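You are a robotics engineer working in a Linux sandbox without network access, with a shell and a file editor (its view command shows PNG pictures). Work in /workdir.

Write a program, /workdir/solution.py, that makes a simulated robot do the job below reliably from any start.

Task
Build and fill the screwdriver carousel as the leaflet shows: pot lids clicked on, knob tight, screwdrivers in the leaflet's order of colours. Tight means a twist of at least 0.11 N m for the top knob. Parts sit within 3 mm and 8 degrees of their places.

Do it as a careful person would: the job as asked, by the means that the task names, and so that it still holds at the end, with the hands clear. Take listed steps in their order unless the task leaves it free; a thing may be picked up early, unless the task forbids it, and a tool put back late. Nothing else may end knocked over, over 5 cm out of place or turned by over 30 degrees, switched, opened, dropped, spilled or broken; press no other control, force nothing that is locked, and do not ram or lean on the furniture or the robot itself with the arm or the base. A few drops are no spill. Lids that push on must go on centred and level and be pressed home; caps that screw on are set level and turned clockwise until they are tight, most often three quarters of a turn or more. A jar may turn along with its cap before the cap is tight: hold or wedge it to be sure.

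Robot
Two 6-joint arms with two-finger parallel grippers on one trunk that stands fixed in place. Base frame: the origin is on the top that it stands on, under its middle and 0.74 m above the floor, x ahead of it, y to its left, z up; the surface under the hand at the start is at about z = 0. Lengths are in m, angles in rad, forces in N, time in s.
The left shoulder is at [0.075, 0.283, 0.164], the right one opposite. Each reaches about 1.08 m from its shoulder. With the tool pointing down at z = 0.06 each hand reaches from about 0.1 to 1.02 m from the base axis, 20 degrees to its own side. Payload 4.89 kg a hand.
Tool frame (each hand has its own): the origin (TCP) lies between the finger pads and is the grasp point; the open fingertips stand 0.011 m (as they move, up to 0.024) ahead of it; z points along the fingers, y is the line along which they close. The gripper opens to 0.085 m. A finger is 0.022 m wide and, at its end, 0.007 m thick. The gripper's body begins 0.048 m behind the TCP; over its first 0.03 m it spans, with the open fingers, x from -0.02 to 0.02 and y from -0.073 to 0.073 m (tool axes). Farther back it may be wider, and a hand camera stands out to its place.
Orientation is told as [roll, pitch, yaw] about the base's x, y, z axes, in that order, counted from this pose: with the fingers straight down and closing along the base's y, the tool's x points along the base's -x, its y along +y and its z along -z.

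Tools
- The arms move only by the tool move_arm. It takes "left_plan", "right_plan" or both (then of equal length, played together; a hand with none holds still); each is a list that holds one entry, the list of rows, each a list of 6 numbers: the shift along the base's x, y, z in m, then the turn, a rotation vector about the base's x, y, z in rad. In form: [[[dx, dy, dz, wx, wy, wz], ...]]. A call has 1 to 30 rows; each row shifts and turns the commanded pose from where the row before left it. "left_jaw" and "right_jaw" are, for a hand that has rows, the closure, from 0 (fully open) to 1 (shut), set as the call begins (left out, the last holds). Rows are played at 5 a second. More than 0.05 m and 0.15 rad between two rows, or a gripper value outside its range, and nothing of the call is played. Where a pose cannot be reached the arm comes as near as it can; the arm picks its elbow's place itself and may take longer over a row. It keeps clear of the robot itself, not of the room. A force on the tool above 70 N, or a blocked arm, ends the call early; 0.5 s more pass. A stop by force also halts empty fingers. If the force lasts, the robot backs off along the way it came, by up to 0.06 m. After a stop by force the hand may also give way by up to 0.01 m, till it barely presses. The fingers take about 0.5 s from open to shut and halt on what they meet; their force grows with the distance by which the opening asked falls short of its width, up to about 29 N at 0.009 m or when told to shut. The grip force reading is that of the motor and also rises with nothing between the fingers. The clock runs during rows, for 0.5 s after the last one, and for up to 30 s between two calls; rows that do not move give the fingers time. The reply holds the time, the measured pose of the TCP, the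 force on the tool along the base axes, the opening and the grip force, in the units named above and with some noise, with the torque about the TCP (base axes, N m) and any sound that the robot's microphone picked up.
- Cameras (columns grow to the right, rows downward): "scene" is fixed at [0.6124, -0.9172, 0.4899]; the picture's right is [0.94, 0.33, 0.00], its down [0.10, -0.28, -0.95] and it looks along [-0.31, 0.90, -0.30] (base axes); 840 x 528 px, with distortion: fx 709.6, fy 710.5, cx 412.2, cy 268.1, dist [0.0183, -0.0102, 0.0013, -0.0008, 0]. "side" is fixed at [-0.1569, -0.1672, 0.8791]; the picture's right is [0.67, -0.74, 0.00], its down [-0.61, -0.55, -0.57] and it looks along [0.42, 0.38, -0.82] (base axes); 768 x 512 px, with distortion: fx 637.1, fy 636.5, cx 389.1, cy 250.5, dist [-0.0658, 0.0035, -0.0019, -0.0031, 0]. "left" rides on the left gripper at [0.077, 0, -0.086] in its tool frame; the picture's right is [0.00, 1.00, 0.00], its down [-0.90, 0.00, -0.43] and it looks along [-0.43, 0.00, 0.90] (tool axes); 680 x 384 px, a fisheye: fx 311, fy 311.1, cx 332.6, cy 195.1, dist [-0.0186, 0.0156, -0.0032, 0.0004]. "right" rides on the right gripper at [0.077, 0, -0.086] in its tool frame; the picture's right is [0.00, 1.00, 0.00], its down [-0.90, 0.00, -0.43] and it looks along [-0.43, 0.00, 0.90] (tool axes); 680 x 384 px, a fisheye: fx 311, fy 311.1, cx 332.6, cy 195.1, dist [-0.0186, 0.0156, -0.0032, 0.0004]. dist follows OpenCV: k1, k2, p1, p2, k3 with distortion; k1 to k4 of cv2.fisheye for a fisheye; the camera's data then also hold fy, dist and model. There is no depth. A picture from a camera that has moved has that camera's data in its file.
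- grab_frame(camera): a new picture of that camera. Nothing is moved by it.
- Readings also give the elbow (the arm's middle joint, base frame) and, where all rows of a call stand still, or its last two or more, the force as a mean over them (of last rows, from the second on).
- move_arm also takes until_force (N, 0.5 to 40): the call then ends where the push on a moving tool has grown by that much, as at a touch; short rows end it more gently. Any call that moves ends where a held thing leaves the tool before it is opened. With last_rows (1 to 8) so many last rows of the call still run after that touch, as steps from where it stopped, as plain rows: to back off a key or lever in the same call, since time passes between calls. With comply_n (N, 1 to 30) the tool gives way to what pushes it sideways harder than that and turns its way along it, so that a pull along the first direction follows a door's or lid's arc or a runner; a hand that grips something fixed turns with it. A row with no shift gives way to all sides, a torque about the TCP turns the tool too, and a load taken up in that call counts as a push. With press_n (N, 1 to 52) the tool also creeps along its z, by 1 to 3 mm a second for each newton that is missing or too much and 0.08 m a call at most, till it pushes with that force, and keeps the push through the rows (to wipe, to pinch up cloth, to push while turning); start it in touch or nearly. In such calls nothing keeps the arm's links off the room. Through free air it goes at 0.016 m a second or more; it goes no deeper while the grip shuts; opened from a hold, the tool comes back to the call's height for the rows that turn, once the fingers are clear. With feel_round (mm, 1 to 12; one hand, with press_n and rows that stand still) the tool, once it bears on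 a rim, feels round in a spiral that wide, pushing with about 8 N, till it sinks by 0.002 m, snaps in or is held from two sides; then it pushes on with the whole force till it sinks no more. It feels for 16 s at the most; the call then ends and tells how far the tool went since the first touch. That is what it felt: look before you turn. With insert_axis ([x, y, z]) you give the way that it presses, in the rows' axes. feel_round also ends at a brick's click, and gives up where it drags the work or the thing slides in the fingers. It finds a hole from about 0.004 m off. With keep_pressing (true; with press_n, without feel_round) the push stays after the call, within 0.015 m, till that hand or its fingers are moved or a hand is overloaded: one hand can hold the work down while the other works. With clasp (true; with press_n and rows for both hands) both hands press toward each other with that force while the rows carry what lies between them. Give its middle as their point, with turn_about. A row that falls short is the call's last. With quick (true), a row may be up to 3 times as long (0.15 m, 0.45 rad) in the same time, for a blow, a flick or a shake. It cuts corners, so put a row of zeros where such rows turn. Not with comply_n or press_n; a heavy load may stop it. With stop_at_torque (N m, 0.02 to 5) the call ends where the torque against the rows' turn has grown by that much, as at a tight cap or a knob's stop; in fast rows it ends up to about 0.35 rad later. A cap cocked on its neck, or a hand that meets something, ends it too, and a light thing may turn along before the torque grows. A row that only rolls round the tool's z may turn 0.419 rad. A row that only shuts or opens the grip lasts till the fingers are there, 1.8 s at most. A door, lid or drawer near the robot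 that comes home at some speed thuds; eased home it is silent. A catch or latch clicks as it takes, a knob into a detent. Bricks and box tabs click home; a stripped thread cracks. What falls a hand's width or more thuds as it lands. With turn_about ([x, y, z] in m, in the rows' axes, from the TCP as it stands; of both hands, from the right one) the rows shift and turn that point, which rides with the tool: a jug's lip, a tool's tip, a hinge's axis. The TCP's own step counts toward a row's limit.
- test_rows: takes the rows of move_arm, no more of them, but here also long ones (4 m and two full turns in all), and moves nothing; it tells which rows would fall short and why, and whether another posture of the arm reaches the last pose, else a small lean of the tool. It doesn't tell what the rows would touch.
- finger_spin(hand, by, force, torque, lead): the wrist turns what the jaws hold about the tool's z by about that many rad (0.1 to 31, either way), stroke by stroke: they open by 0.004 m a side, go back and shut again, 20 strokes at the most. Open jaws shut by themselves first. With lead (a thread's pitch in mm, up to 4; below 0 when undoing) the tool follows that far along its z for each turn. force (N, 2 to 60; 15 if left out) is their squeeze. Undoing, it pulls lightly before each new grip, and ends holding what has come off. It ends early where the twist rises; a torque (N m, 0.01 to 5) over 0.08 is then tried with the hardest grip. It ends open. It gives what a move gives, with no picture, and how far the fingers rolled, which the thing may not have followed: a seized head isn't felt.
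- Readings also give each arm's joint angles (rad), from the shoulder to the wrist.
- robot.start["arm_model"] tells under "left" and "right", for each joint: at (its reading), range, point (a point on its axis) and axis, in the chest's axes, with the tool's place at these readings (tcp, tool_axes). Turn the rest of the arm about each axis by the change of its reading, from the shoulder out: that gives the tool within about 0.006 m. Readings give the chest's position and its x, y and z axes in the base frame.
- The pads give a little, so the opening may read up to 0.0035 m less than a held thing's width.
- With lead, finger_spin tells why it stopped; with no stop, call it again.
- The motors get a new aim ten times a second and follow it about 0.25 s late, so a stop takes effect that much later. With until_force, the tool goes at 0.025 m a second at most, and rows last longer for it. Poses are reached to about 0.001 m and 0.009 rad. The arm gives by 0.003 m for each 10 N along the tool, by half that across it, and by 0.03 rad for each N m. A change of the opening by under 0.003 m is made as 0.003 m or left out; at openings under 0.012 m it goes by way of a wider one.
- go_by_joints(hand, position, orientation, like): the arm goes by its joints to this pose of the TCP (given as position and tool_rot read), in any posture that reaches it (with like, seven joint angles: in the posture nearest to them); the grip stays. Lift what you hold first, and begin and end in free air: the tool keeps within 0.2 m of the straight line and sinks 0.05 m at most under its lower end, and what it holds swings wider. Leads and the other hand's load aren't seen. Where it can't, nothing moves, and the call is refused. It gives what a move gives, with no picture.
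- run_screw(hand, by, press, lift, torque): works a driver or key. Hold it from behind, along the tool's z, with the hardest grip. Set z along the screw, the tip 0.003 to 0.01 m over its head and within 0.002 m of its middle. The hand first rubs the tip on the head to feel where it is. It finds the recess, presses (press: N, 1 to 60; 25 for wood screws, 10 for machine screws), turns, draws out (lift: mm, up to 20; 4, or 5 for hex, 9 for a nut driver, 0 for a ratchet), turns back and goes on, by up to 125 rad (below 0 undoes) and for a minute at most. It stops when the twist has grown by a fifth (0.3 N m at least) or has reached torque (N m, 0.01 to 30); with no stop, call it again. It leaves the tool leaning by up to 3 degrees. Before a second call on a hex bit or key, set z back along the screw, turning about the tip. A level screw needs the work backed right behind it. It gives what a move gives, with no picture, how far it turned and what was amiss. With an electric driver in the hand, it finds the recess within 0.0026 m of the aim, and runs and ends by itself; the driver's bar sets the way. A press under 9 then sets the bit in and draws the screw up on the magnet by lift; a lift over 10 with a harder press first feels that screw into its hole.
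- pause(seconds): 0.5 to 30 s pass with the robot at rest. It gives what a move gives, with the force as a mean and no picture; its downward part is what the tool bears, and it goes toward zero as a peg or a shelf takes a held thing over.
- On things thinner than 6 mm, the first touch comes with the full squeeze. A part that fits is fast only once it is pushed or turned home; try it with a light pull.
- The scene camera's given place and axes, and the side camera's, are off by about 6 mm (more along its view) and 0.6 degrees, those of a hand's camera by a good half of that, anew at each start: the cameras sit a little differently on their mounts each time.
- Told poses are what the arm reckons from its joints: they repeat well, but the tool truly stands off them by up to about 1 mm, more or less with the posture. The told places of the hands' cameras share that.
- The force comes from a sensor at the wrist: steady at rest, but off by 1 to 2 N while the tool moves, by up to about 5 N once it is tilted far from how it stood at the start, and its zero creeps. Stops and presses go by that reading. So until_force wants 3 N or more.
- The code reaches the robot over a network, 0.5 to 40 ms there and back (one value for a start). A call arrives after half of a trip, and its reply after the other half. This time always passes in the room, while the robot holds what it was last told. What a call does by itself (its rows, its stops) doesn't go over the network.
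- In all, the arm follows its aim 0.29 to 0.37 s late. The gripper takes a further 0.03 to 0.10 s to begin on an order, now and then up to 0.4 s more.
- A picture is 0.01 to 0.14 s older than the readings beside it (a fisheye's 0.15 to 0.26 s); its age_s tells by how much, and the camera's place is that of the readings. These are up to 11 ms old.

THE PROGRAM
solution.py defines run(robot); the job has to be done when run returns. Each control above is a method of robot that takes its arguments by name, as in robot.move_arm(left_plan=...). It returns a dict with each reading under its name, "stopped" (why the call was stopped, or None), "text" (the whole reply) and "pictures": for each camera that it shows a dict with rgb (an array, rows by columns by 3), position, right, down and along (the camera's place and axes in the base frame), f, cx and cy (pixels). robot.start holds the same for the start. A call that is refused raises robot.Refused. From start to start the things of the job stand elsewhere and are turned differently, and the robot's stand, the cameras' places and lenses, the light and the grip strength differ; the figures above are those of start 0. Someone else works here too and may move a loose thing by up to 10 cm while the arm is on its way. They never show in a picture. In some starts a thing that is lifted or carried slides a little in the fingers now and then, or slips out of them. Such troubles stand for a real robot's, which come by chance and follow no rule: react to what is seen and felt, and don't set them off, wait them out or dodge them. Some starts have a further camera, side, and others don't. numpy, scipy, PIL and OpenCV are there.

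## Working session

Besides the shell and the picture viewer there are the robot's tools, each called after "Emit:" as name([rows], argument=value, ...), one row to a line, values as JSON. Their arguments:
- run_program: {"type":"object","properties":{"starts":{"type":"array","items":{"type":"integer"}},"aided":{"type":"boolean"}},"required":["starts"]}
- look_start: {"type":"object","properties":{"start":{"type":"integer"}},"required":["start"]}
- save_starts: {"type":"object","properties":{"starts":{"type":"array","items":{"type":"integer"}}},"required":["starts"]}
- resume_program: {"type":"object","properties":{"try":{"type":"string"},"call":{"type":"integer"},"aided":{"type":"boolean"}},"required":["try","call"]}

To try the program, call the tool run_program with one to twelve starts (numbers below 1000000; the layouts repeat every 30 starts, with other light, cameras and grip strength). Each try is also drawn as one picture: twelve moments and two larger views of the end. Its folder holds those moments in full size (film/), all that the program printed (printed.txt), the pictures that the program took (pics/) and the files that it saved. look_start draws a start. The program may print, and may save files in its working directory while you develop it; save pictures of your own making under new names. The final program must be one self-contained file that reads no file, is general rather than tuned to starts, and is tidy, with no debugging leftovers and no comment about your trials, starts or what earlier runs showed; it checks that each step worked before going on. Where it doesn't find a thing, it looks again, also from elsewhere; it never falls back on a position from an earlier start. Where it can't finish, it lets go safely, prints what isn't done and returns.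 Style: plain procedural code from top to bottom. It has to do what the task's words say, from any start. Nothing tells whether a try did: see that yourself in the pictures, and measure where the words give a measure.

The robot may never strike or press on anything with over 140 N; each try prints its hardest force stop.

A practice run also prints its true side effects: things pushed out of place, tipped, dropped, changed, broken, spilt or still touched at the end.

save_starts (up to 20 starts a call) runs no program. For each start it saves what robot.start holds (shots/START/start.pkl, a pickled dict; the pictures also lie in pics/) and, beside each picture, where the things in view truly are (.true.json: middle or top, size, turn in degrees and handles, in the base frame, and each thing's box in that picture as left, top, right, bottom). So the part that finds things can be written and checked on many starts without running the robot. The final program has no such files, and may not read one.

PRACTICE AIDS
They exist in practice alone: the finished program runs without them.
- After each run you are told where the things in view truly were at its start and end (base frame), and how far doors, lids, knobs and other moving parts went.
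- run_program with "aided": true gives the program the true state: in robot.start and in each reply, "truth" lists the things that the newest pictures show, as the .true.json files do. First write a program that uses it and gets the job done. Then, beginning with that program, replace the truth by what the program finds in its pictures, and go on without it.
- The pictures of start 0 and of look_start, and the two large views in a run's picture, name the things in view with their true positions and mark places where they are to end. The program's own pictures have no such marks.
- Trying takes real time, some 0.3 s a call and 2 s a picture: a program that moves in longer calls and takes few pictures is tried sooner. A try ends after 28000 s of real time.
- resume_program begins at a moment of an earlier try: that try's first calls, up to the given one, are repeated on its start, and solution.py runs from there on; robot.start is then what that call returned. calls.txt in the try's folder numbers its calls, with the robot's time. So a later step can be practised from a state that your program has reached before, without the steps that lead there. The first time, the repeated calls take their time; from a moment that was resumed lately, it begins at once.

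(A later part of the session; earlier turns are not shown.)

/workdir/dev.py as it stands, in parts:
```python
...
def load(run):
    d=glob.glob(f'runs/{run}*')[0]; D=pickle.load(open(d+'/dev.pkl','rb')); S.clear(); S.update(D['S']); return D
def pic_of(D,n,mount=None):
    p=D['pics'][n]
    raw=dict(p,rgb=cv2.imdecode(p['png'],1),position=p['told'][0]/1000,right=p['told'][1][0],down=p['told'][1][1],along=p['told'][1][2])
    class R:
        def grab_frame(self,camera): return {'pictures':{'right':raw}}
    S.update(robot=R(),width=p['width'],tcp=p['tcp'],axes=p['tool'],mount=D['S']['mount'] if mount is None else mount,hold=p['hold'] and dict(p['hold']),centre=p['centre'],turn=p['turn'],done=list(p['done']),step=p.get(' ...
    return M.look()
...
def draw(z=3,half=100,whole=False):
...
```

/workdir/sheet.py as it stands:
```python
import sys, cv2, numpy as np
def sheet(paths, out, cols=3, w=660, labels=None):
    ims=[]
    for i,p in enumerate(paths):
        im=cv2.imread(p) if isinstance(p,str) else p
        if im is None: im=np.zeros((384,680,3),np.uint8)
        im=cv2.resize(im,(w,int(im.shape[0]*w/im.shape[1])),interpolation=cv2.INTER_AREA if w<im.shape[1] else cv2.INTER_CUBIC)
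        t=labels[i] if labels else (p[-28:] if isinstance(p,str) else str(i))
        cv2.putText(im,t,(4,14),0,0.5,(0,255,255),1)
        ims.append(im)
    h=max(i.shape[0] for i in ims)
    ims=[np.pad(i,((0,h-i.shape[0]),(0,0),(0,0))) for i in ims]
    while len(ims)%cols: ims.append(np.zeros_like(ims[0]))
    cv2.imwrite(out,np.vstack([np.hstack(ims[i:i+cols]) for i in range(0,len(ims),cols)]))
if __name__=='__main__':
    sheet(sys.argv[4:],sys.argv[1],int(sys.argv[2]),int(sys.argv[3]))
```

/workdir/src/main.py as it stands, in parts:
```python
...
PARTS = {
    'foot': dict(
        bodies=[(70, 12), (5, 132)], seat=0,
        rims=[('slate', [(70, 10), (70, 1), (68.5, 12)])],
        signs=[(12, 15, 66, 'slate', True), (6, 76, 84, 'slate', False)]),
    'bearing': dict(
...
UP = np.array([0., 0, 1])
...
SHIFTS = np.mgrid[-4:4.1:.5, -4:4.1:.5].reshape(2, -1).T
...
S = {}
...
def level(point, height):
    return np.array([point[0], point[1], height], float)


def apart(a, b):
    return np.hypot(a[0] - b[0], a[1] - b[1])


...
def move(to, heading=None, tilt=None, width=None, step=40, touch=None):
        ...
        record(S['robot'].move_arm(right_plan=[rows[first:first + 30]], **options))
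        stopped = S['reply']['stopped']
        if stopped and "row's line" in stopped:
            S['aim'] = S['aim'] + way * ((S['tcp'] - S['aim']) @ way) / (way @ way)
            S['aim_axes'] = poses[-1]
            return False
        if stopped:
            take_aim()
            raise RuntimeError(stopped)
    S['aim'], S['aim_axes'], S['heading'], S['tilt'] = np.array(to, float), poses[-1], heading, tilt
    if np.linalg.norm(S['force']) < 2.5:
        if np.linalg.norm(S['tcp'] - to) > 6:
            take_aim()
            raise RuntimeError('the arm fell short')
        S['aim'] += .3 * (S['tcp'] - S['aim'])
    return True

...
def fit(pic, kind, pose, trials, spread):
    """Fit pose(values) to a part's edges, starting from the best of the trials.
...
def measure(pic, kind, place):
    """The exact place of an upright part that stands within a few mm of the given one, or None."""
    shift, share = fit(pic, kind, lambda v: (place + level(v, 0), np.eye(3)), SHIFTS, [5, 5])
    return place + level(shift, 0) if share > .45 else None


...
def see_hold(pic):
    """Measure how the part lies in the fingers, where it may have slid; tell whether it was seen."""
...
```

```bash
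cd /workdir; grep -h -E "!!|\*|STEP" runs/016_start1/log.txt runs/016_start2/log.txt | cut -c1-110 | uniq -c | tr '\n' ';' | sed 's/  */ /g; s/== STEP//g; s/RuntimeError//g'; echo; sed -n '/call 96/,/call 164/p' runs/016_start0/log.txt | sed -n '/ok pick/,$p' | grep -v "pic\|carousel" | sed 's/  */ /g' | cut -c1-130 | sed -n '8,50p'
```

```text
 1  bearing t 57.7 call 33; 1  turntable t 144.2 call 75; 1 * [heard: thud] stopped in row 5 (right hand): the held thing left the tool; the commanded pose is now the ; 1 !! pick  stopped in row 5 (right hand): the held thing left the tool; the commanded pose is now th; 1  pot t 210.9 call 116; 1  pot t 254.6 call 143; 1  pot t 305.1 call 172; 1  lid t 359.8 call 201; 1 * [heard: snap] ; 1  lid t 419.1 call 236; 1 * [heard: snap] ; 1  lid t 492.1 call 279; 1 * [heard: snap] ; 1  column t 558.2 call 319; 1 !! search LookupError it was not found; 1 !! pick LookupError it was not found; 1  bearing t 57.8 call 33; 1 !! pick  it was not at its place; 1  turntable t 164.6 call 77; 1 !! pick  it was not at its place; 1  pot t 244.1 call 124; 1  pot t 291.5 call 153; 1  pot t 341.6 call 182; 1  lid t 397.1 call 217; 1 * [heard: snap] ; 1  lid t 461.4 call 256; 1 * [heard: snap] ; 1  lid t 528.6 call 294; 1 * [heard: snap] ; 1  column t 594.0 call 334; 1  disc t 639.7 call 365; 1  knob t 678.5 call 390; 1 * [fingers rolled: 18.326, strokes: 7] ; 1 * [fingers rolled: 15.708, strokes: 6] ; 1 * [fingers rolled: 3.159, strokes: 4] the twist at the wrist rose to the torque asked for; 1  green t 902.6 call 433; 10 !! pick  it was not at its place;
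 hold True ([0.5, 0.4], 0.95) tilt 20.0 HELD [ 0.1 -0.8 0.1] tilt 0
 mv c111 t206 [276.6 124.5 178.1] h120/20 d [ 0.1 0.2 -0.1] F [-0.8 0.2 -0.1] Tz -0.01 w28.0 HELD [ 0.1 -0.8 0.1] tilt 0
 mv c112 t208 [310.9 69.9 178.1] h120/20 d [ 0. -0.1 0.1] F [-0.8 -0.2 -0.2] Tz -0.02 w28.0 HELD [ 0.1 -0.6 -0.1] tilt 0
 mv c113 t212 [310.9 69.9 106.1] h120/20 d [ 0. 0.4 -0. ] F [-1.2 -0.1 -0. ] Tz -0.02 w28.0 HELD [ 0.5 -0.8 -0. ] tilt 0
 hold True ([-0.2, -0.2], 0.9) tilt 20.0 HELD [ 0.7 -0.6 -0. ] tilt 0
 measure turntable [284.6 111. 21. ] -> [-0.5 1. 0. ] share 0.74 ERR [-0.9 0.1] z0 21 tilt 0 yaw -88.0
 mv c115 t214 [310.5 71.3 106.1] h120/20 d [0.2 0. 0.2] F [-1.3 0. 0.1] Tz -0.05 w28.0 HELD [-0.2 -0.3 -0.2] tilt 0
 mv c116 t217 [310.6 71.3 53.1] h120/20 d [-0.1 0.3 2.9] F [-1.6 -1. 6.9] Tz 0.01 w28.0 TOUCH HELD [ 0.3 -0.8 -0.9] tilt 2
 mv c117 t218 [310.6 71.3 54.5] h120/20 d [0. 0.2 1.4] F [-0.5 -0.3 1.9] Tz 0.0 w28.0 HELD [ 0.4 -0.7 -0.8] tilt 2
 mv c118 t219 [310.6 71.4 53.1] h120/20 d [0. 0. 2.9] F [-1.4 -1.3 6.4] Tz 0.0 w28.0 TOUCH HELD [ 0.5 -0.8 -0.9] tilt 2
 mv c119 t220 [310.6 71.4 54.5] h120/20 d [0.1 0.1 1.4] F [-0.8 -0.2 2. ] Tz -0.01 w28.0 HELD [ 0.4 -0.6 -0.8] tilt 2
 mv c120 t221 [310.6 71.4 53.1] h120/20 d [0.2 0.1 2.8] F [-1.7 -1.4 6.9] Tz -0.02 w28.0 TOUCH HELD [ 0.5 -0.6 -0.8] tilt 2
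 mv c121 t222 [310.6 71.4 54.4] h120/20 d [0.2 0.1 1.5] F [-0.9 -0.1 2.3] Tz -0.01 w28.0 HELD [ 0.5 -0.5 -0.8] tilt 2
 mv c122 t224 [310.7 71.4 53.1] h120/20 d [0.2 0.1 2.8] F [-0.8 -0.2 0.7] Tz -0.04 w28.0 TOUCH HELD [ 0.6 -0.5 -0.8] tilt 2
 mv c123 t225 [310.7 71.4 54.4] h120/20 d [0.2 0.1 1.5] F [-1.1 -0.2 2.5] Tz -0.03 w28.0 HELD [ 0.5 -0.4 -0.8] tilt 2
 mv c124 t226 [310.7 71.4 53.1] h120/20 d [ 0.3 -0. 2.8] F [-2. -1.3 7.2] Tz -0.03 w28.0 TOUCH HELD [ 0.7 -0.5 -0.8] tilt 2
 mv c125 t227 [310.7 71.4 54.4] h120/20 d [0.3 0.1 1.5] F [-1.2 -0.1 2.4] Tz -0.03 w28.0 HELD [ 0.1 -1.2 -0.8] tilt 2
 mv c126 t228 [310.7 71.4 53.1] h120/20 d [ 0.4 -0.1 2.9] F [-2. -1.2 6.2] Tz -0.04 w28.0 TOUCH HELD [ 0.3 -1.3 -0.9] tilt 2
 mv c127 t230 [310.7 71.4 54.5] h120/20 d [ 0.4 -0. 1.5] F [-1.1 -0.1 2.3] Tz 0.0 w28.0 HELD [ 0.2 -1.2 -0.9] tilt 2
 mv c128 t231 [310.7 71.4 53.1] h120/20 d [ 0.5 -0.1 2.9] F [-1.9 -1.3 6.9] Tz -0.04 w28.0 TOUCH HELD [ 0.4 -1.2 -0.9] tilt 2
 mv c129 t232 [310.7 71.4 54.5] h120/20 d [ 0.5 -0. 1.4] F [-1.1 0.2 2.3] Tz 0.0 w28.0 HELD [ 0.2 -1.1 -0.8] tilt 2
 mv c130 t233 [310.7 71.4 53.1] h120/20 d [ 0.6 -0.1 2.9] F [-0.7 -0.2 0.6] Tz -0.03 w28.0 TOUCH HELD [ 0.4 -1.1 -0.9] tilt 2
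 mv c131 t234 [310.7 71.4 54.5] h120/20 d [ 0.6 -0. 1.4] F [-1.1 -0.1 2.3] Tz -0.01 w28.0 HELD [ 0.3 -1. -0.8] tilt 2
 mv c132 t235 [310.7 71.4 53.1] h120/20 d [ 0.7 -0.1 2.9] F [-1.9 -1.2 6.9] Tz -0.03 w28.0 TOUCH HELD [ 0.5 -1. -0.9] tilt 2
 mv c133 t236 [310.7 71.4 54.5] h120/20 d [ 0.7 -0. 1.4] F [-1.1 0.1 2.2] Tz -0.02 w28.0 HELD [ 0.3 -0.9 -0.8] tilt 2
 mv c134 t238 [310.9 71.4 53.1] h120/20 d [ 0.5 -0.1 2.9] F [-0.6 0.1 0.3] Tz -0.03 w28.0 TOUCH HELD [ 0.5 -1. -0.9] tilt 2
 mv c135 t239 [310.9 71.4 54.5] h120/20 d [ 0.6 -0. 1.4] F [-1.1 0.3 2.4] Tz 0.0 w28.0 HELD [ 0.4 -0.8 -0.8] tilt 2
 mv c136 t240 [310.9 71.4 53.1] h120/20 d [ 0.6 -0.1 2.9] F [-2. -0.6 7.2] Tz -0.03 w28.0 TOUCH HELD [-0.3 -0.4 -0.9] tilt 2
 mv c137 t241 [310.9 71.4 54.5] h120/20 d [ 0.6 -0.1 1.4] F [-1.1 0.2 2.3] Tz -0.01 w28.0 HELD [ 0.5 -0.9 -0.8] tilt 2
 mv c138 t242 [310.9 71.4 53.1] h120/20 d [ 0.7 -0.1 2.9] F [-0.4 0.1 0.4] Tz -0.01 w28.0 TOUCH HELD [-0.3 -0.4 -0.9] tilt 2
 mv c139 t243 [310.9 71.4 54.5] h120/20 d [ 0.7 -0.1 1.4] F [-1.1 0.2 2.4] Tz 0.0 w28.0 HELD [ 0.5 -0.8 -0.8] tilt 2
 mv c140 t244 [310.9 71.4 53.1] h120/20 d [ 0.9 -0.1 3. ] F [-1.9 -0.9 7.1] Tz -0.02 w28.0 TOUCH HELD [-0.2 -0.1 -1. ] tilt 2
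 mv c141 t246 [310.9 71.4 54.6] h120/20 d [ 0.9 -0.1 1.4] F [-1. 0.1 2.4] Tz -0.01 w28.0 HELD [ 0.6 -0.6 -0.9] tilt 2
 mv c142 t247 [310.9 71.4 53.1] h120/20 d [ 1. -0.1 3. ] F [-0.6 -0.1 0.5] Tz -0.03 w28.0 TOUCH HELD [-0.1 -0.1 -1. ] tilt 2
 mv c143 t248 [310.9 71.4 54.6] h120/20 d [ 1. -0.1 1.4] F [-1. 0.1 2.3] Tz -0.01 w28.0 HELD [ 0.7 -0.5 -0.9] tilt 2
 mv c144 t249 [310.9 71.4 53.1] h120/20 d [ 1.1 -0.1 3. ] F [-1.8 -1.1 7. ] Tz -0.04 w28.0 TOUCH HELD [-0.1 -0. -1. ] tilt 2
 mv c145 t250 [310.9 71.4 54.6] h120/20 d [ 1.1 -0.1 1.4] F [-1.1 0.2 2.3] Tz -0.02 w28.0 HELD [ 0.7 -0.5 -0.9] tilt 2
 mv c146 t251 [310.9 71.4 53.1] h120/20 d [ 1.2 -0.1 3. ] F [-0.4 0.3 0.3] Tz -0.02 w28.0 TOUCH HELD [-0. 0.1 -1. ] tilt 2
 mv c147 t252 [310.9 71.4 54.6] h120/20 d [ 1.2 -0.1 1.4] F [-1. 0.1 2.3] Tz -0.01 w28.0 HELD [ 0.8 -0.4 -0.9] tilt 2
 mv c148 t254 [310.9 71.4 53.1] h120/20 d [ 1.3 -0.1 3. ] F [-0.7 0.3 0.2] Tz -0.03 w28.0 TOUCH HELD [-0.5 -0.7 -1. ] tilt 2
 mv c149 t255 [310.9 71.4 54.6] h120/20 d [ 1.3 -0.1 1.4] F [-1.1 0.3 2.2] Tz -0.03 w28.0 HELD [ 0.3 -1.2 -0.9] tilt 2
 mv c150 t256 [310.9 71.4 53.1] h120/20 d [ 1.4 -0.1 3. ] F [-0.6 0.7 0.9] Tz -0.02 w28.0 TOUCH HELD [-0.4 -0.6 -1. ] tilt 2
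 mv c151 t257 [310.9 71.4 54.6] h120/20 d [ 1.4 -0.1 1.4] F [-1.1 0.4 2.3] Tz -0.03 w28.0 HELD [ 0.4 -1.1 -0.9] tilt 2
```

```bash
cd /workdir; python3 - <<'E'
from dev import *
ims=[];lab=[]
for run in ('016_start2',):
    D=load(run); seen={}
    for p in D['pics']:
        k=p['step']
        if p['hold'] and seen.get(k,0)<2:
            seen[k]=seen.get(k,0)+1
            q=pic_of(D,p['n']); S['hold']['seen']=None; see_hold(q); ims.append(draw(3,62 if k not in('turntable','disc') else 150)); lab.append('%s %d'%(k,p['n']))
    for p in D['pics']:
        if p['step']=='green' and not p['hold'] and p['tcp'][2]<165 and len(ims)<15:
            q=pic_of(D,p['n']); t=[t for t in S['loose'] if t['kind']=='green'][0]; print(measure(q,'green',t['place'])); ims.append(draw(3,62)); lab.append('g')
sheet(ims,'v/a.png',5,380,lab)
E
```

```text
None
```

View /workdir/v/a.png

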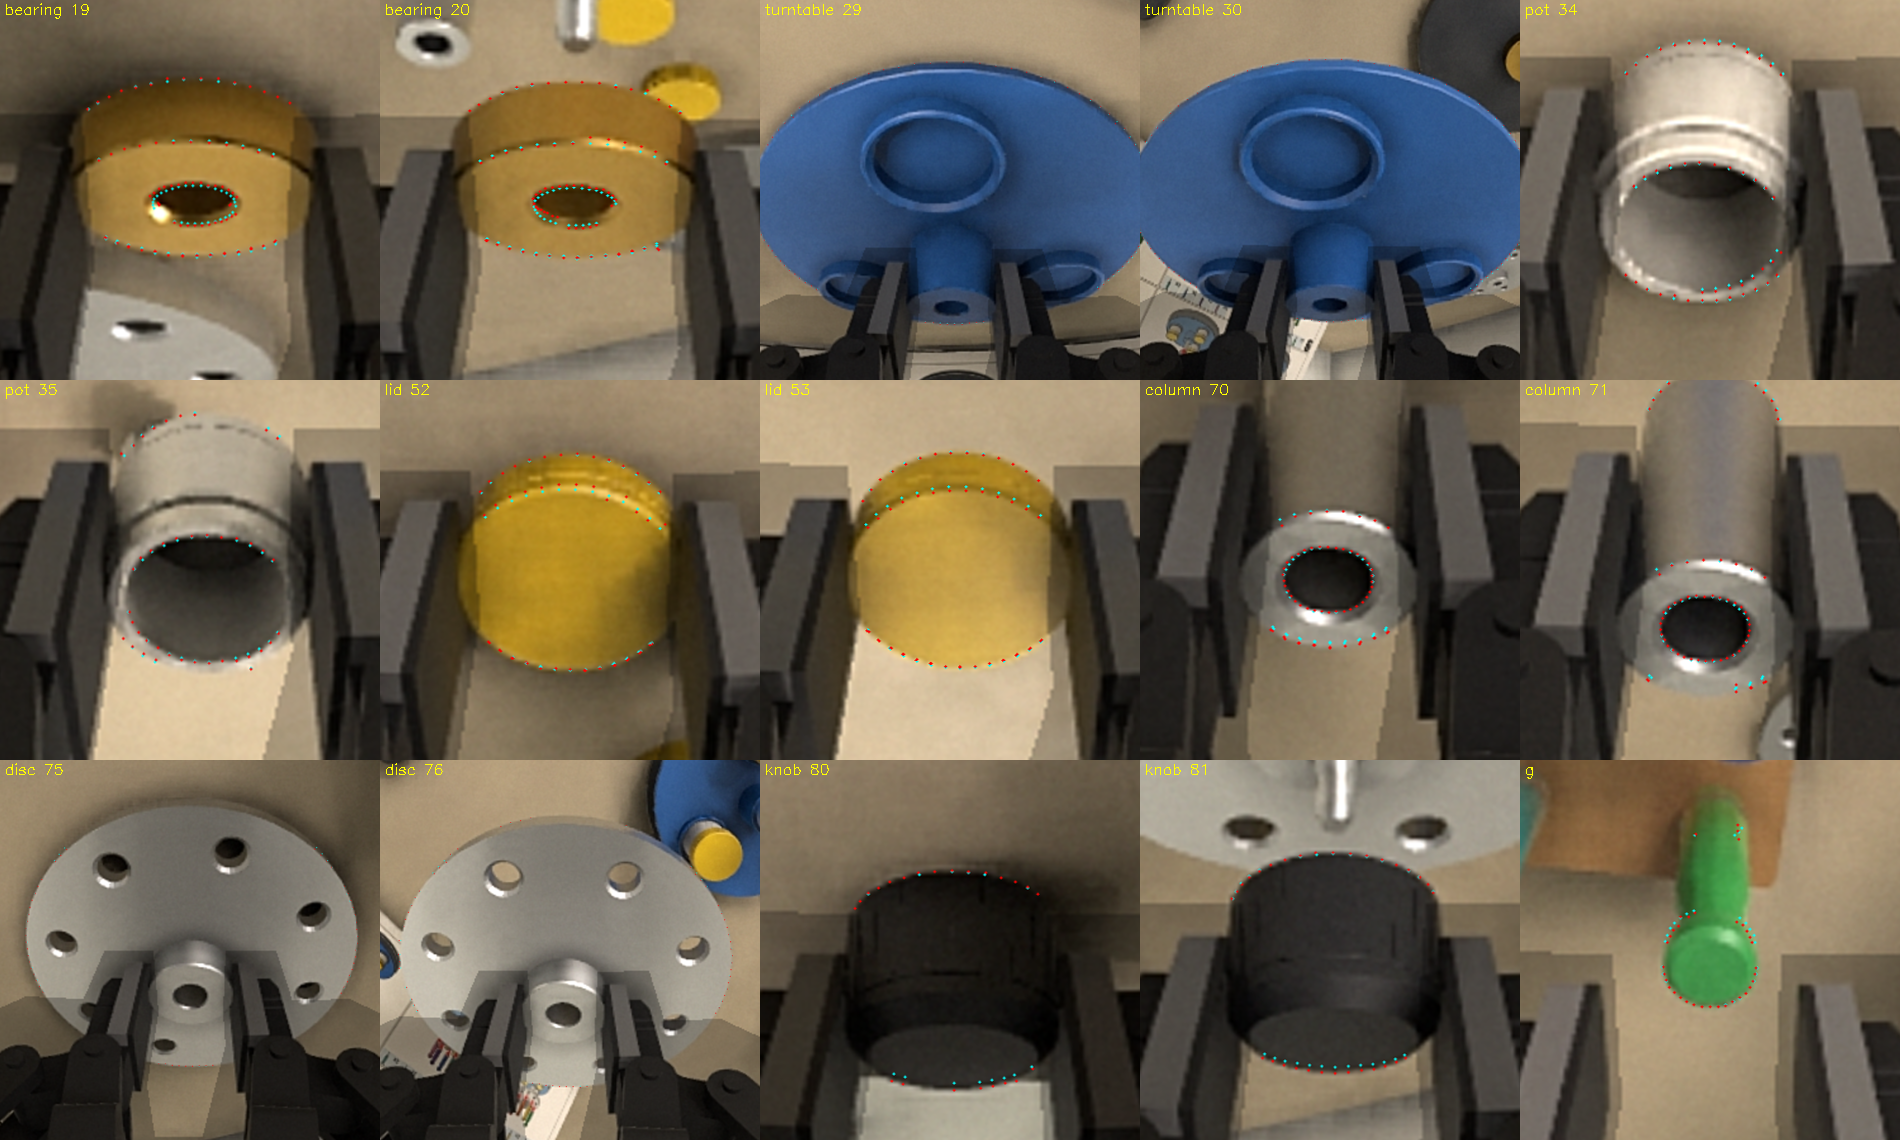

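```bash
cd /workdir; cat > a1.py <<'E'
from dev import *
NAMES={'foot':'carousel foot','turntable':'lower turntable','disc':'holder disc','bearing':'thrust bearing','pot':'screw pot','column':'column'}
import collections
for run in sys.argv[1:]:
    D=load(run); R=collections.defaultdict(list); H=[]
    for p in D['pics'][12:]:
        q=pic_of(D,p['n'])
        for kind,name in NAMES.items():
            for t in p['truth']:
                if t['name']!=name or t['tilt']>1: continue
                P=np.r_[t['centre'][:2],t['foot_top_z'][0]]*1e3; rng=np.linalg.norm(P+[0,0,PARTS[kind]['bodies'][0][1]]-q['eye'])
                if p['hold'] and kind==p['step'] and np.linalg.norm(P-p['tcp'])<60: H.append((p['tool'].T@(P-p['tcp']))[1]); continue
                if apart(P,p['tcp'])>80: continue
                v,sh=fit(q,kind,lambda v:(P+level(v,0),np.eye(3)),SHIFTS,[5,5])
                if sh>.6:
                    y=p['tool'][:,1]; f=np.cross(y,UP); e=level(v,0); R[int(rng//50)*50].append([e@f,e@y,e[0],e[1]])
    print(run,'mount',D['S']['mount'],'held true y %.2f sd %.2f'%(np.mean(H),np.std(H)))
    for k in sorted(R): print('  range',k,len(R[k]),'fwd,left,x,y mean',np.mean(R[k],0),'sd',np.std(R[k],0))
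E
python3 a1.py 016_start0 016_start1 016_start2; for s in 0 1 2; do grep -A8 "jaws 0 ->[1-9]" runs/016_start$s/log.txt | grep "hold" | sed 's/.*(\[//; s/\].*//' | tr '\n' '|'; echo; done
```

```text
016_start0 mount [ 0.24  0.92  5.55 -0.06  0.12 -0.21] held true y 0.02 sd 0.29
  range 100 6 fwd,left,x,y mean [-0.12  0.36 -0.89 -0.37] sd [0.95 0.65 0.3  0.66]
  range 150 9 fwd,left,x,y mean [ 0.04  0.14 -0.32 -0.29] sd [0.52 0.46 0.31 0.48]
  range 200 40 fwd,left,x,y mean [-0.21  0.05 -0.33 -0.23] sd [0.44 0.43 0.34 0.38]
  range 300 3 fwd,left,x,y mean [ 0.24 -0.53 -0.7  -0.19] sd [0.16 0.46 0.17 0.11]
  range 350 2 fwd,left,x,y mean [ 0.24  0.47 -0.36  0.39] sd [0.   0.06 0.06 0.02]
016_start1 mount [-2.23  2.68  8.22 -0.21  0.41 -0.11] held true y -0.04 sd 0.31
  range 100 6 fwd,left,x,y mean [-0.76  0.06 -0.34 -0.76] sd [0.31 0.35 0.24 0.22]
  range 150 11 fwd,left,x,y mean [ 0.05  0.16 -0.17 -0.81] sd [0.74 0.68 0.36 0.48]
  range 200 44 fwd,left,x,y mean [-0.07 -0.3  -0.   -0.83] sd [0.66 0.63 0.39 0.31]
  range 250 1 fwd,left,x,y mean [ 0.55  0.19  0.28 -0.51] sd [0. 0. 0. 0.]
  range 300 2 fwd,left,x,y mean [ 0.86 -0.27 -0.13 -0.89] sd [0.16 0.32 0.29 0.21]
016_start2 mount [ 3.54  0.79  2.45  0.1  -0.2  -0.14] held true y 0.15 sd 0.32
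  range 100 4 fwd,left,x,y mean [-0.69  0.2  -0.05 -1.52] sd [1.14 0.84 0.28 0.35]
  range 150 13 fwd,left,x,y mean [-0.11  0.02 -0.06 -0.88] sd [0.69 0.79 0.29 0.49]
  range 200 41 fwd,left,x,y mean [-0.24 -0.05  0.11 -1.14] sd [0.84 0.9  0.27 0.44]
  range 250 4 fwd,left,x,y mean [-0.08 -0.46  0.21 -1.22] sd [1.2  0.34 0.17 0.45]
  range 300 3 fwd,left,x,y mean [ 1.08  0.11  0.3  -1.05] sd [0.71 0.16 0.07 0.72]
  range 350 3 fwd,left,x,y mean [ 1.43 -0.35 -0.09 -1.47] sd [0.32 0.3  0.26 0.35]
-0., 0.8|0.2, 0.6|0.4, 0.6|-0.5, -0.4|0.1, 1.2|-0.1, 0.7|-0., 0.3|-0.3, 0.4|0.7, 0.5|
1.4, -0.1|0.4, -0.4|0., -0.2|-0.2, -0.4|0.2, 0.1|0.2, 1.3|0.3, -0.|0.1, 0.8|0.4, -0.4|-0.1, 0.2|
1.1, 1.1|0.1, -0.6|0.3, 0.4|0.1, 1.2|0.8, -0.1|-0.2, -0.2|-0., 0.4|0.3, -0.|0.1, 0.1|-0.1, 0.1|-0.2, 0.2|
```

```bash
cd /workdir && ls && cat ed.py dev.py lv.sh src/tail.py && wc src/main.py
```

```text
a1.py
cal0.npy
cal0.py
dev.py
ed.py
fit0.py
geo.py
kin.py
lg.sh
log.txt
lv.sh
m1.py
pics
runs
sheet.py
shots
solution.py
src
st1.py
st2.py
st3.py
st4.py
start0
t1.py
v
vis0.py
xlib.py
import re
P='src/main.py'
def sub(a,b,n=1):
    s=open(P).read(); assert s.count(a)>=1,('missing',a[:60]); assert n==0 or s.count(a)==n,('count',s.count(a),a[:60]); open(P,'w').write(s.replace(a,b))
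def fn(name,code):
    """replace a top-level function (or delete it with code='')"""
    s=open(P).read(); m=re.search(r'^def %s\(.*?(?=^(?:def |# -----)|\Z)'%name,s,re.S|re.M); assert m,name
    open(P,'w').write(s[:m.start()]+(code.strip('\n')+'\n\n\n' if code else '')+s[m.end():])
def before(name,code):
    s=open(P).read(); m=re.search(r'^def %s\('%name,s,re.M); assert m,name
    open(P,'w').write(s[:m.start()]+code.strip('\n')+'\n\n\n'+s[m.start():])
def build():
    s=open(P).read().rstrip('\n')+'\n'; open(P,'w').write(s); open('solution.py','w').write(s+open('src/tail.py').read()); compile(open('solution.py').read(),'s','exec')
import sys, pickle, glob; sys.path.insert(0,'src')
import main as M
from main import *
from sheet import sheet
np.set_printoptions(precision=2, suppress=True, linewidth=200)
def load(run):
    d=glob.glob(f'runs/{run}*')[0]; D=pickle.load(open(d+'/dev.pkl','rb')); S.clear(); S.update(D['S']); return D
def pic_of(D,n,mount=None):
    p=D['pics'][n]
    raw=dict(p,rgb=cv2.imdecode(p['png'],1),position=p['told'][0]/1000,right=p['told'][1][0],down=p['told'][1][1],along=p['told'][1][2])
    class R:
        def grab_frame(self,camera): return {'pictures':{'right':raw}}
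    S.update(robot=R(),width=p['width'],tcp=p['tcp'],axes=p['tool'],mount=D['S']['mount'] if mount is None else mount,hold=p['hold'] and dict(p['hold']),centre=p['centre'],turn=p['turn'],done=list(p['done']),step=p.get('step'),loose=[dict(t) for t in p['loose']])
    return M.look()
LAST=[]
_t=M.trace
def _trace(pic,kind,place,axes,reach):
    e=_t(pic,kind,place,axes,reach); LAST[:]=[(pic,e,place,axes)]; return e
M.trace=_trace
def draw(z=3,half=100,whole=False):
    pic,e,place,axes=LAST[0]
    im=np.clip(pic['rgb'][:,:,::-1]*1.4*(0.75+0.25*pic['clear'][...,None]),0,255).astype(np.uint8)
    im=cv2.resize(im,None,fx=z,fy=z,interpolation=cv2.INTER_CUBIC)
    P=project(pic,place+e[0]@axes.T) if len(e[0]) else np.zeros((0,2))
    for a,b in zip(P,e[1]):
        cv2.circle(im,tuple(((a+.5)*z).astype(int)),1,(255,255,0),-1); cv2.circle(im,tuple(((b+.5)*z).astype(int)),1,(0,0,255),-1)
    if whole: return im
    c=(P.mean(0) if len(P) else project(pic,place))*z; h=int(half*z)
    return cv2.getRectSubPix(im,(2*h,2*h),tuple(map(float,c)))
def raw(pic): return np.clip(pic['rgb'][:,:,::-1]*1.3,0,255).astype(np.uint8)
def surroundings(k=0.8):
    im=np.zeros((int(900*k),int(900*k),3),np.uint8); f=lambda x,y:(int((x+140)*k),int((640-y)*k))
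    for x,y,r,h in S['surroundings']: cv2.circle(im,f(x,y),int(4*k),(60,min(255,max(h,0)+50),60),-1)
    for x,y,r,h in posts(): cv2.circle(im,f(x,y),int(r*k),(255,255,255),1)
    return im
# brief view of a log: no plain moves, no failed finds
grep -v -E "^   mv|^  pic|False \[|^ ok |jaws|carousel True" runs/$1*/log.txt | sed 's/ gaps \[/ /; s/  */ /g' | cut -c1-${2:-170}


# ======== development tail ========
import pickle as _pk, time as _tm, traceback as _tb
np.set_printoptions(precision=1, suppress=True, linewidth=220)
_L = open('log.txt', 'a'); _D = {'pics': [], 'n': 0, 'calls': 0, 'truth': {}}
def _log(*a): print(' '.join(map(str, a)).replace("'", ''), file=_L, flush=True)
_NAMES = {'foot': 'carousel foot', 'turntable': 'lower turntable', 'disc': 'holder disc', 'bearing': 'thrust bearing', 'pot': 'screw pot', 'column': 'column', 'lid': 'lid', 'knob': 'knob'}
def _true(kind, place):
    name = _NAMES.get(kind, kind + ' screwdriver')
    c = [t for t in _D.get('last', []) if name in t['name'] and not (kind == 'pot' and 'lid' in t['name'])]
    if not c: return None
    t = min(c, key=lambda t: apart(np.array(t['centre']) * 1e3, place))
    return t
def _terr(kind, place):
    t = _true(kind, place)
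    if t is None: return ''
    return 'ERR %s z0 %.0f tilt %s yaw %s' % (place[:2] - np.array(t['centre'][:2]) * 1e3, t['foot_top_z'][0] * 1e3, t.get('tilt'), t.get('yaw'))
def _wrap(name, after):
    f = globals()[name]
    def g(*a, **k):
        try: r = f(*a, **k)
        except Exception as e:
            if name in ('pick', 'put', 'search', 'press_lid', 'tighten_knob', 'get_bearings'): _log('!!', name, type(e).__name__, str(e)[:200])
            if not isinstance(e, (RuntimeError, LookupError)) or isinstance(e, (KeyError, IndexError)): _log(_tb.format_exc())
            raise
        after(r, *a, **k); return r
    globals()[name] = g
def _rec(r, reply):
    _D['calls'] += 1
    if reply.get('truth'): _D['last'] = reply['truth'] if isinstance(reply['truth'], list) else reply['truth'].get('things', [])
    ex = [l for l in reply['text'].split('\n') if l.startswith(('heard', 'fingers rolled', 'strokes'))]
    st = (reply['stopped'] or '')
    if ex or (st and "row's line" not in st): _log('   *', ex, st[:160])
def _mv(r, to, heading=None, tilt=None, width=None, step=40, touch=None):
    _log('   mv c%d t%.0f' % (_D['calls'] + _D['n'] - 1, S['reply']['t']), np.array(to), 'h%.0f/%.0f' % (S['heading'], S['tilt']), 'd', S['tcp'] - to, 'F', S['force'], 'Tz', S['reply']['right_wrist_torque'][2], 'w%.1f' % S['width'], '' if r else 'TOUCH', _held())
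_look0 = look
def look():
    rb = S['robot']; g = rb.grab_frame
    class P:
        def grab_frame(self, **k):
            r = g(**k); _D['last'] = r.get('truth') or []
            if isinstance(_D['last'], dict): _D['last'] = _D['last'].get('things', [])
            return r
    S['robot'] = P()
    try: pic = _look0()
    finally: S['robot'] = rb
    pic['n'] = _D['n']; _D['n'] += 1
    _D['pics'].append(dict({k: pic[k] for k in ('width', 'tcp', 'tool', 'told', 'f', 'fy', 'cx', 'cy', 'dist', 'n')}, png=cv2.imencode('.png', pic['rgb'])[1], mount=S['mount'], hold=S['hold'] and dict(S['hold']), centre=S['centre'], turn=S['turn'], done=list(S['done']), step=S['step'], truth=_D['last'], loose=[dict(t) for t in S['loose']]))
    _log('  pic', pic['n'])
    return pic
_fit0 = fit
def fit(*a):
    r = _fit0(*a); _D['share'] = r[1]; _D.setdefault('fits', []).append((str(r[0]).strip('[]').split(), round(float(r[1]), 2))); return r
_wrap('record', _rec); _wrap('move', _mv)
_wrap('set_jaws', lambda r, w: _log('   jaws', w, '->%.1f' % S['width'], S['reply']['right_grip_force'], S['tcp'], 'F', S['force']))
_wrap('measure', lambda r, pic, kind, place: _log('  measure', kind, place, '->', r if r is None else r - place, 'share %.2f' % _D['share'], '' if r is None else _terr(kind, r)))
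_wrap('see_hold', lambda r, pic: _log('  hold', r, _D['fits'][-2:] if len(_D['fits'][-1][0]) == 4 else _D['fits'][-1], 'tilt %.1f' % S['hold']['tilt'], _held()))
def _held():
    if not S.get('hold'): return ''
    p = S['tcp'] + S['axes'] @ S['hold']['offset']; t = _true(S['step'], p)
    if t is None: return ''
    e = lean(S['heading'], 0) @ DOWN; d = e.T @ (np.r_[t['centre'][:2], t['foot_top_z'][0]] * 1e3 - p)
    return 'HELD %s tilt %s' % (d, t.get('tilt')) if np.linalg.norm(d) < 40 else 'HELD gone'
_wrap('see_carousel', lambda r, pic: _log('  carousel', r, S['centre'], 'turn %.2f' % S['turn']))
_wrap('calibrate', lambda r, *a: _log('  calib', S['mount'][:3], (S['mount'][3:] * 100).round(), r))
_spot0 = spot
def spot(*a):
    r = _spot0(*a); _D['score'] = r[1]; return r
_wrap('find', lambda r, pics, thing, middle, half, least: _log('  find', thing['kind'], r, thing['place'], '%.2f' % _D['score'], len(pics)))
def _plan(r, place, offsets, width, top, skip=None, liked=None):
    axes = lean(*r); tcp = place - axes @ offsets[r[1]]; hand = hand_spheres(width)
    sp = np.r_[np.c_[tcp + hand[:, :3] @ axes.T, hand[:, 3]], np.c_[wrist(tcp, axes)[0], 3 * [60]]]
    P = posts(skip); g = gaps(sp, P); o = g.argsort()[:2]
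    _log('  plan', place, r, 'gaps', [(round(g[i]), P[i].round().astype(int).tolist()) for i in o].__repr__().replace('np.', ''), 'vague %.0f' % gaps(sp, S['surroundings']).min(), 'spare %.0f' % wrist(level(tcp, top), axes)[2])
_wrap('plan', _plan)
for _n in ('pick', 'put', 'search', 'press_lid', 'tighten_knob', 'get_bearings'):
    _wrap(_n, lambda r, *a, _n=_n: _log(' ok', _n))
_step0 = build_step
def build_step(kind):
    _log('== STEP', kind, 't', S['reply']['t'], 'call', _D['calls'] + _D['n'] - 1); _step0(kind)
_run0 = run
def run(robot):
    t0 = _tm.time()
    try: _run0(robot)
    finally:
        _log('END', S['done'], 't', S['reply']['t'], 'real %.0f' % (_tm.time() - t0))
        _pk.dump(dict(pics=_D['pics'], S={k: v for k, v in S.items() if k not in ('robot', 'reply')}), open('dev.pkl', 'wb'))
  867  5188 40276 src/main.py
```

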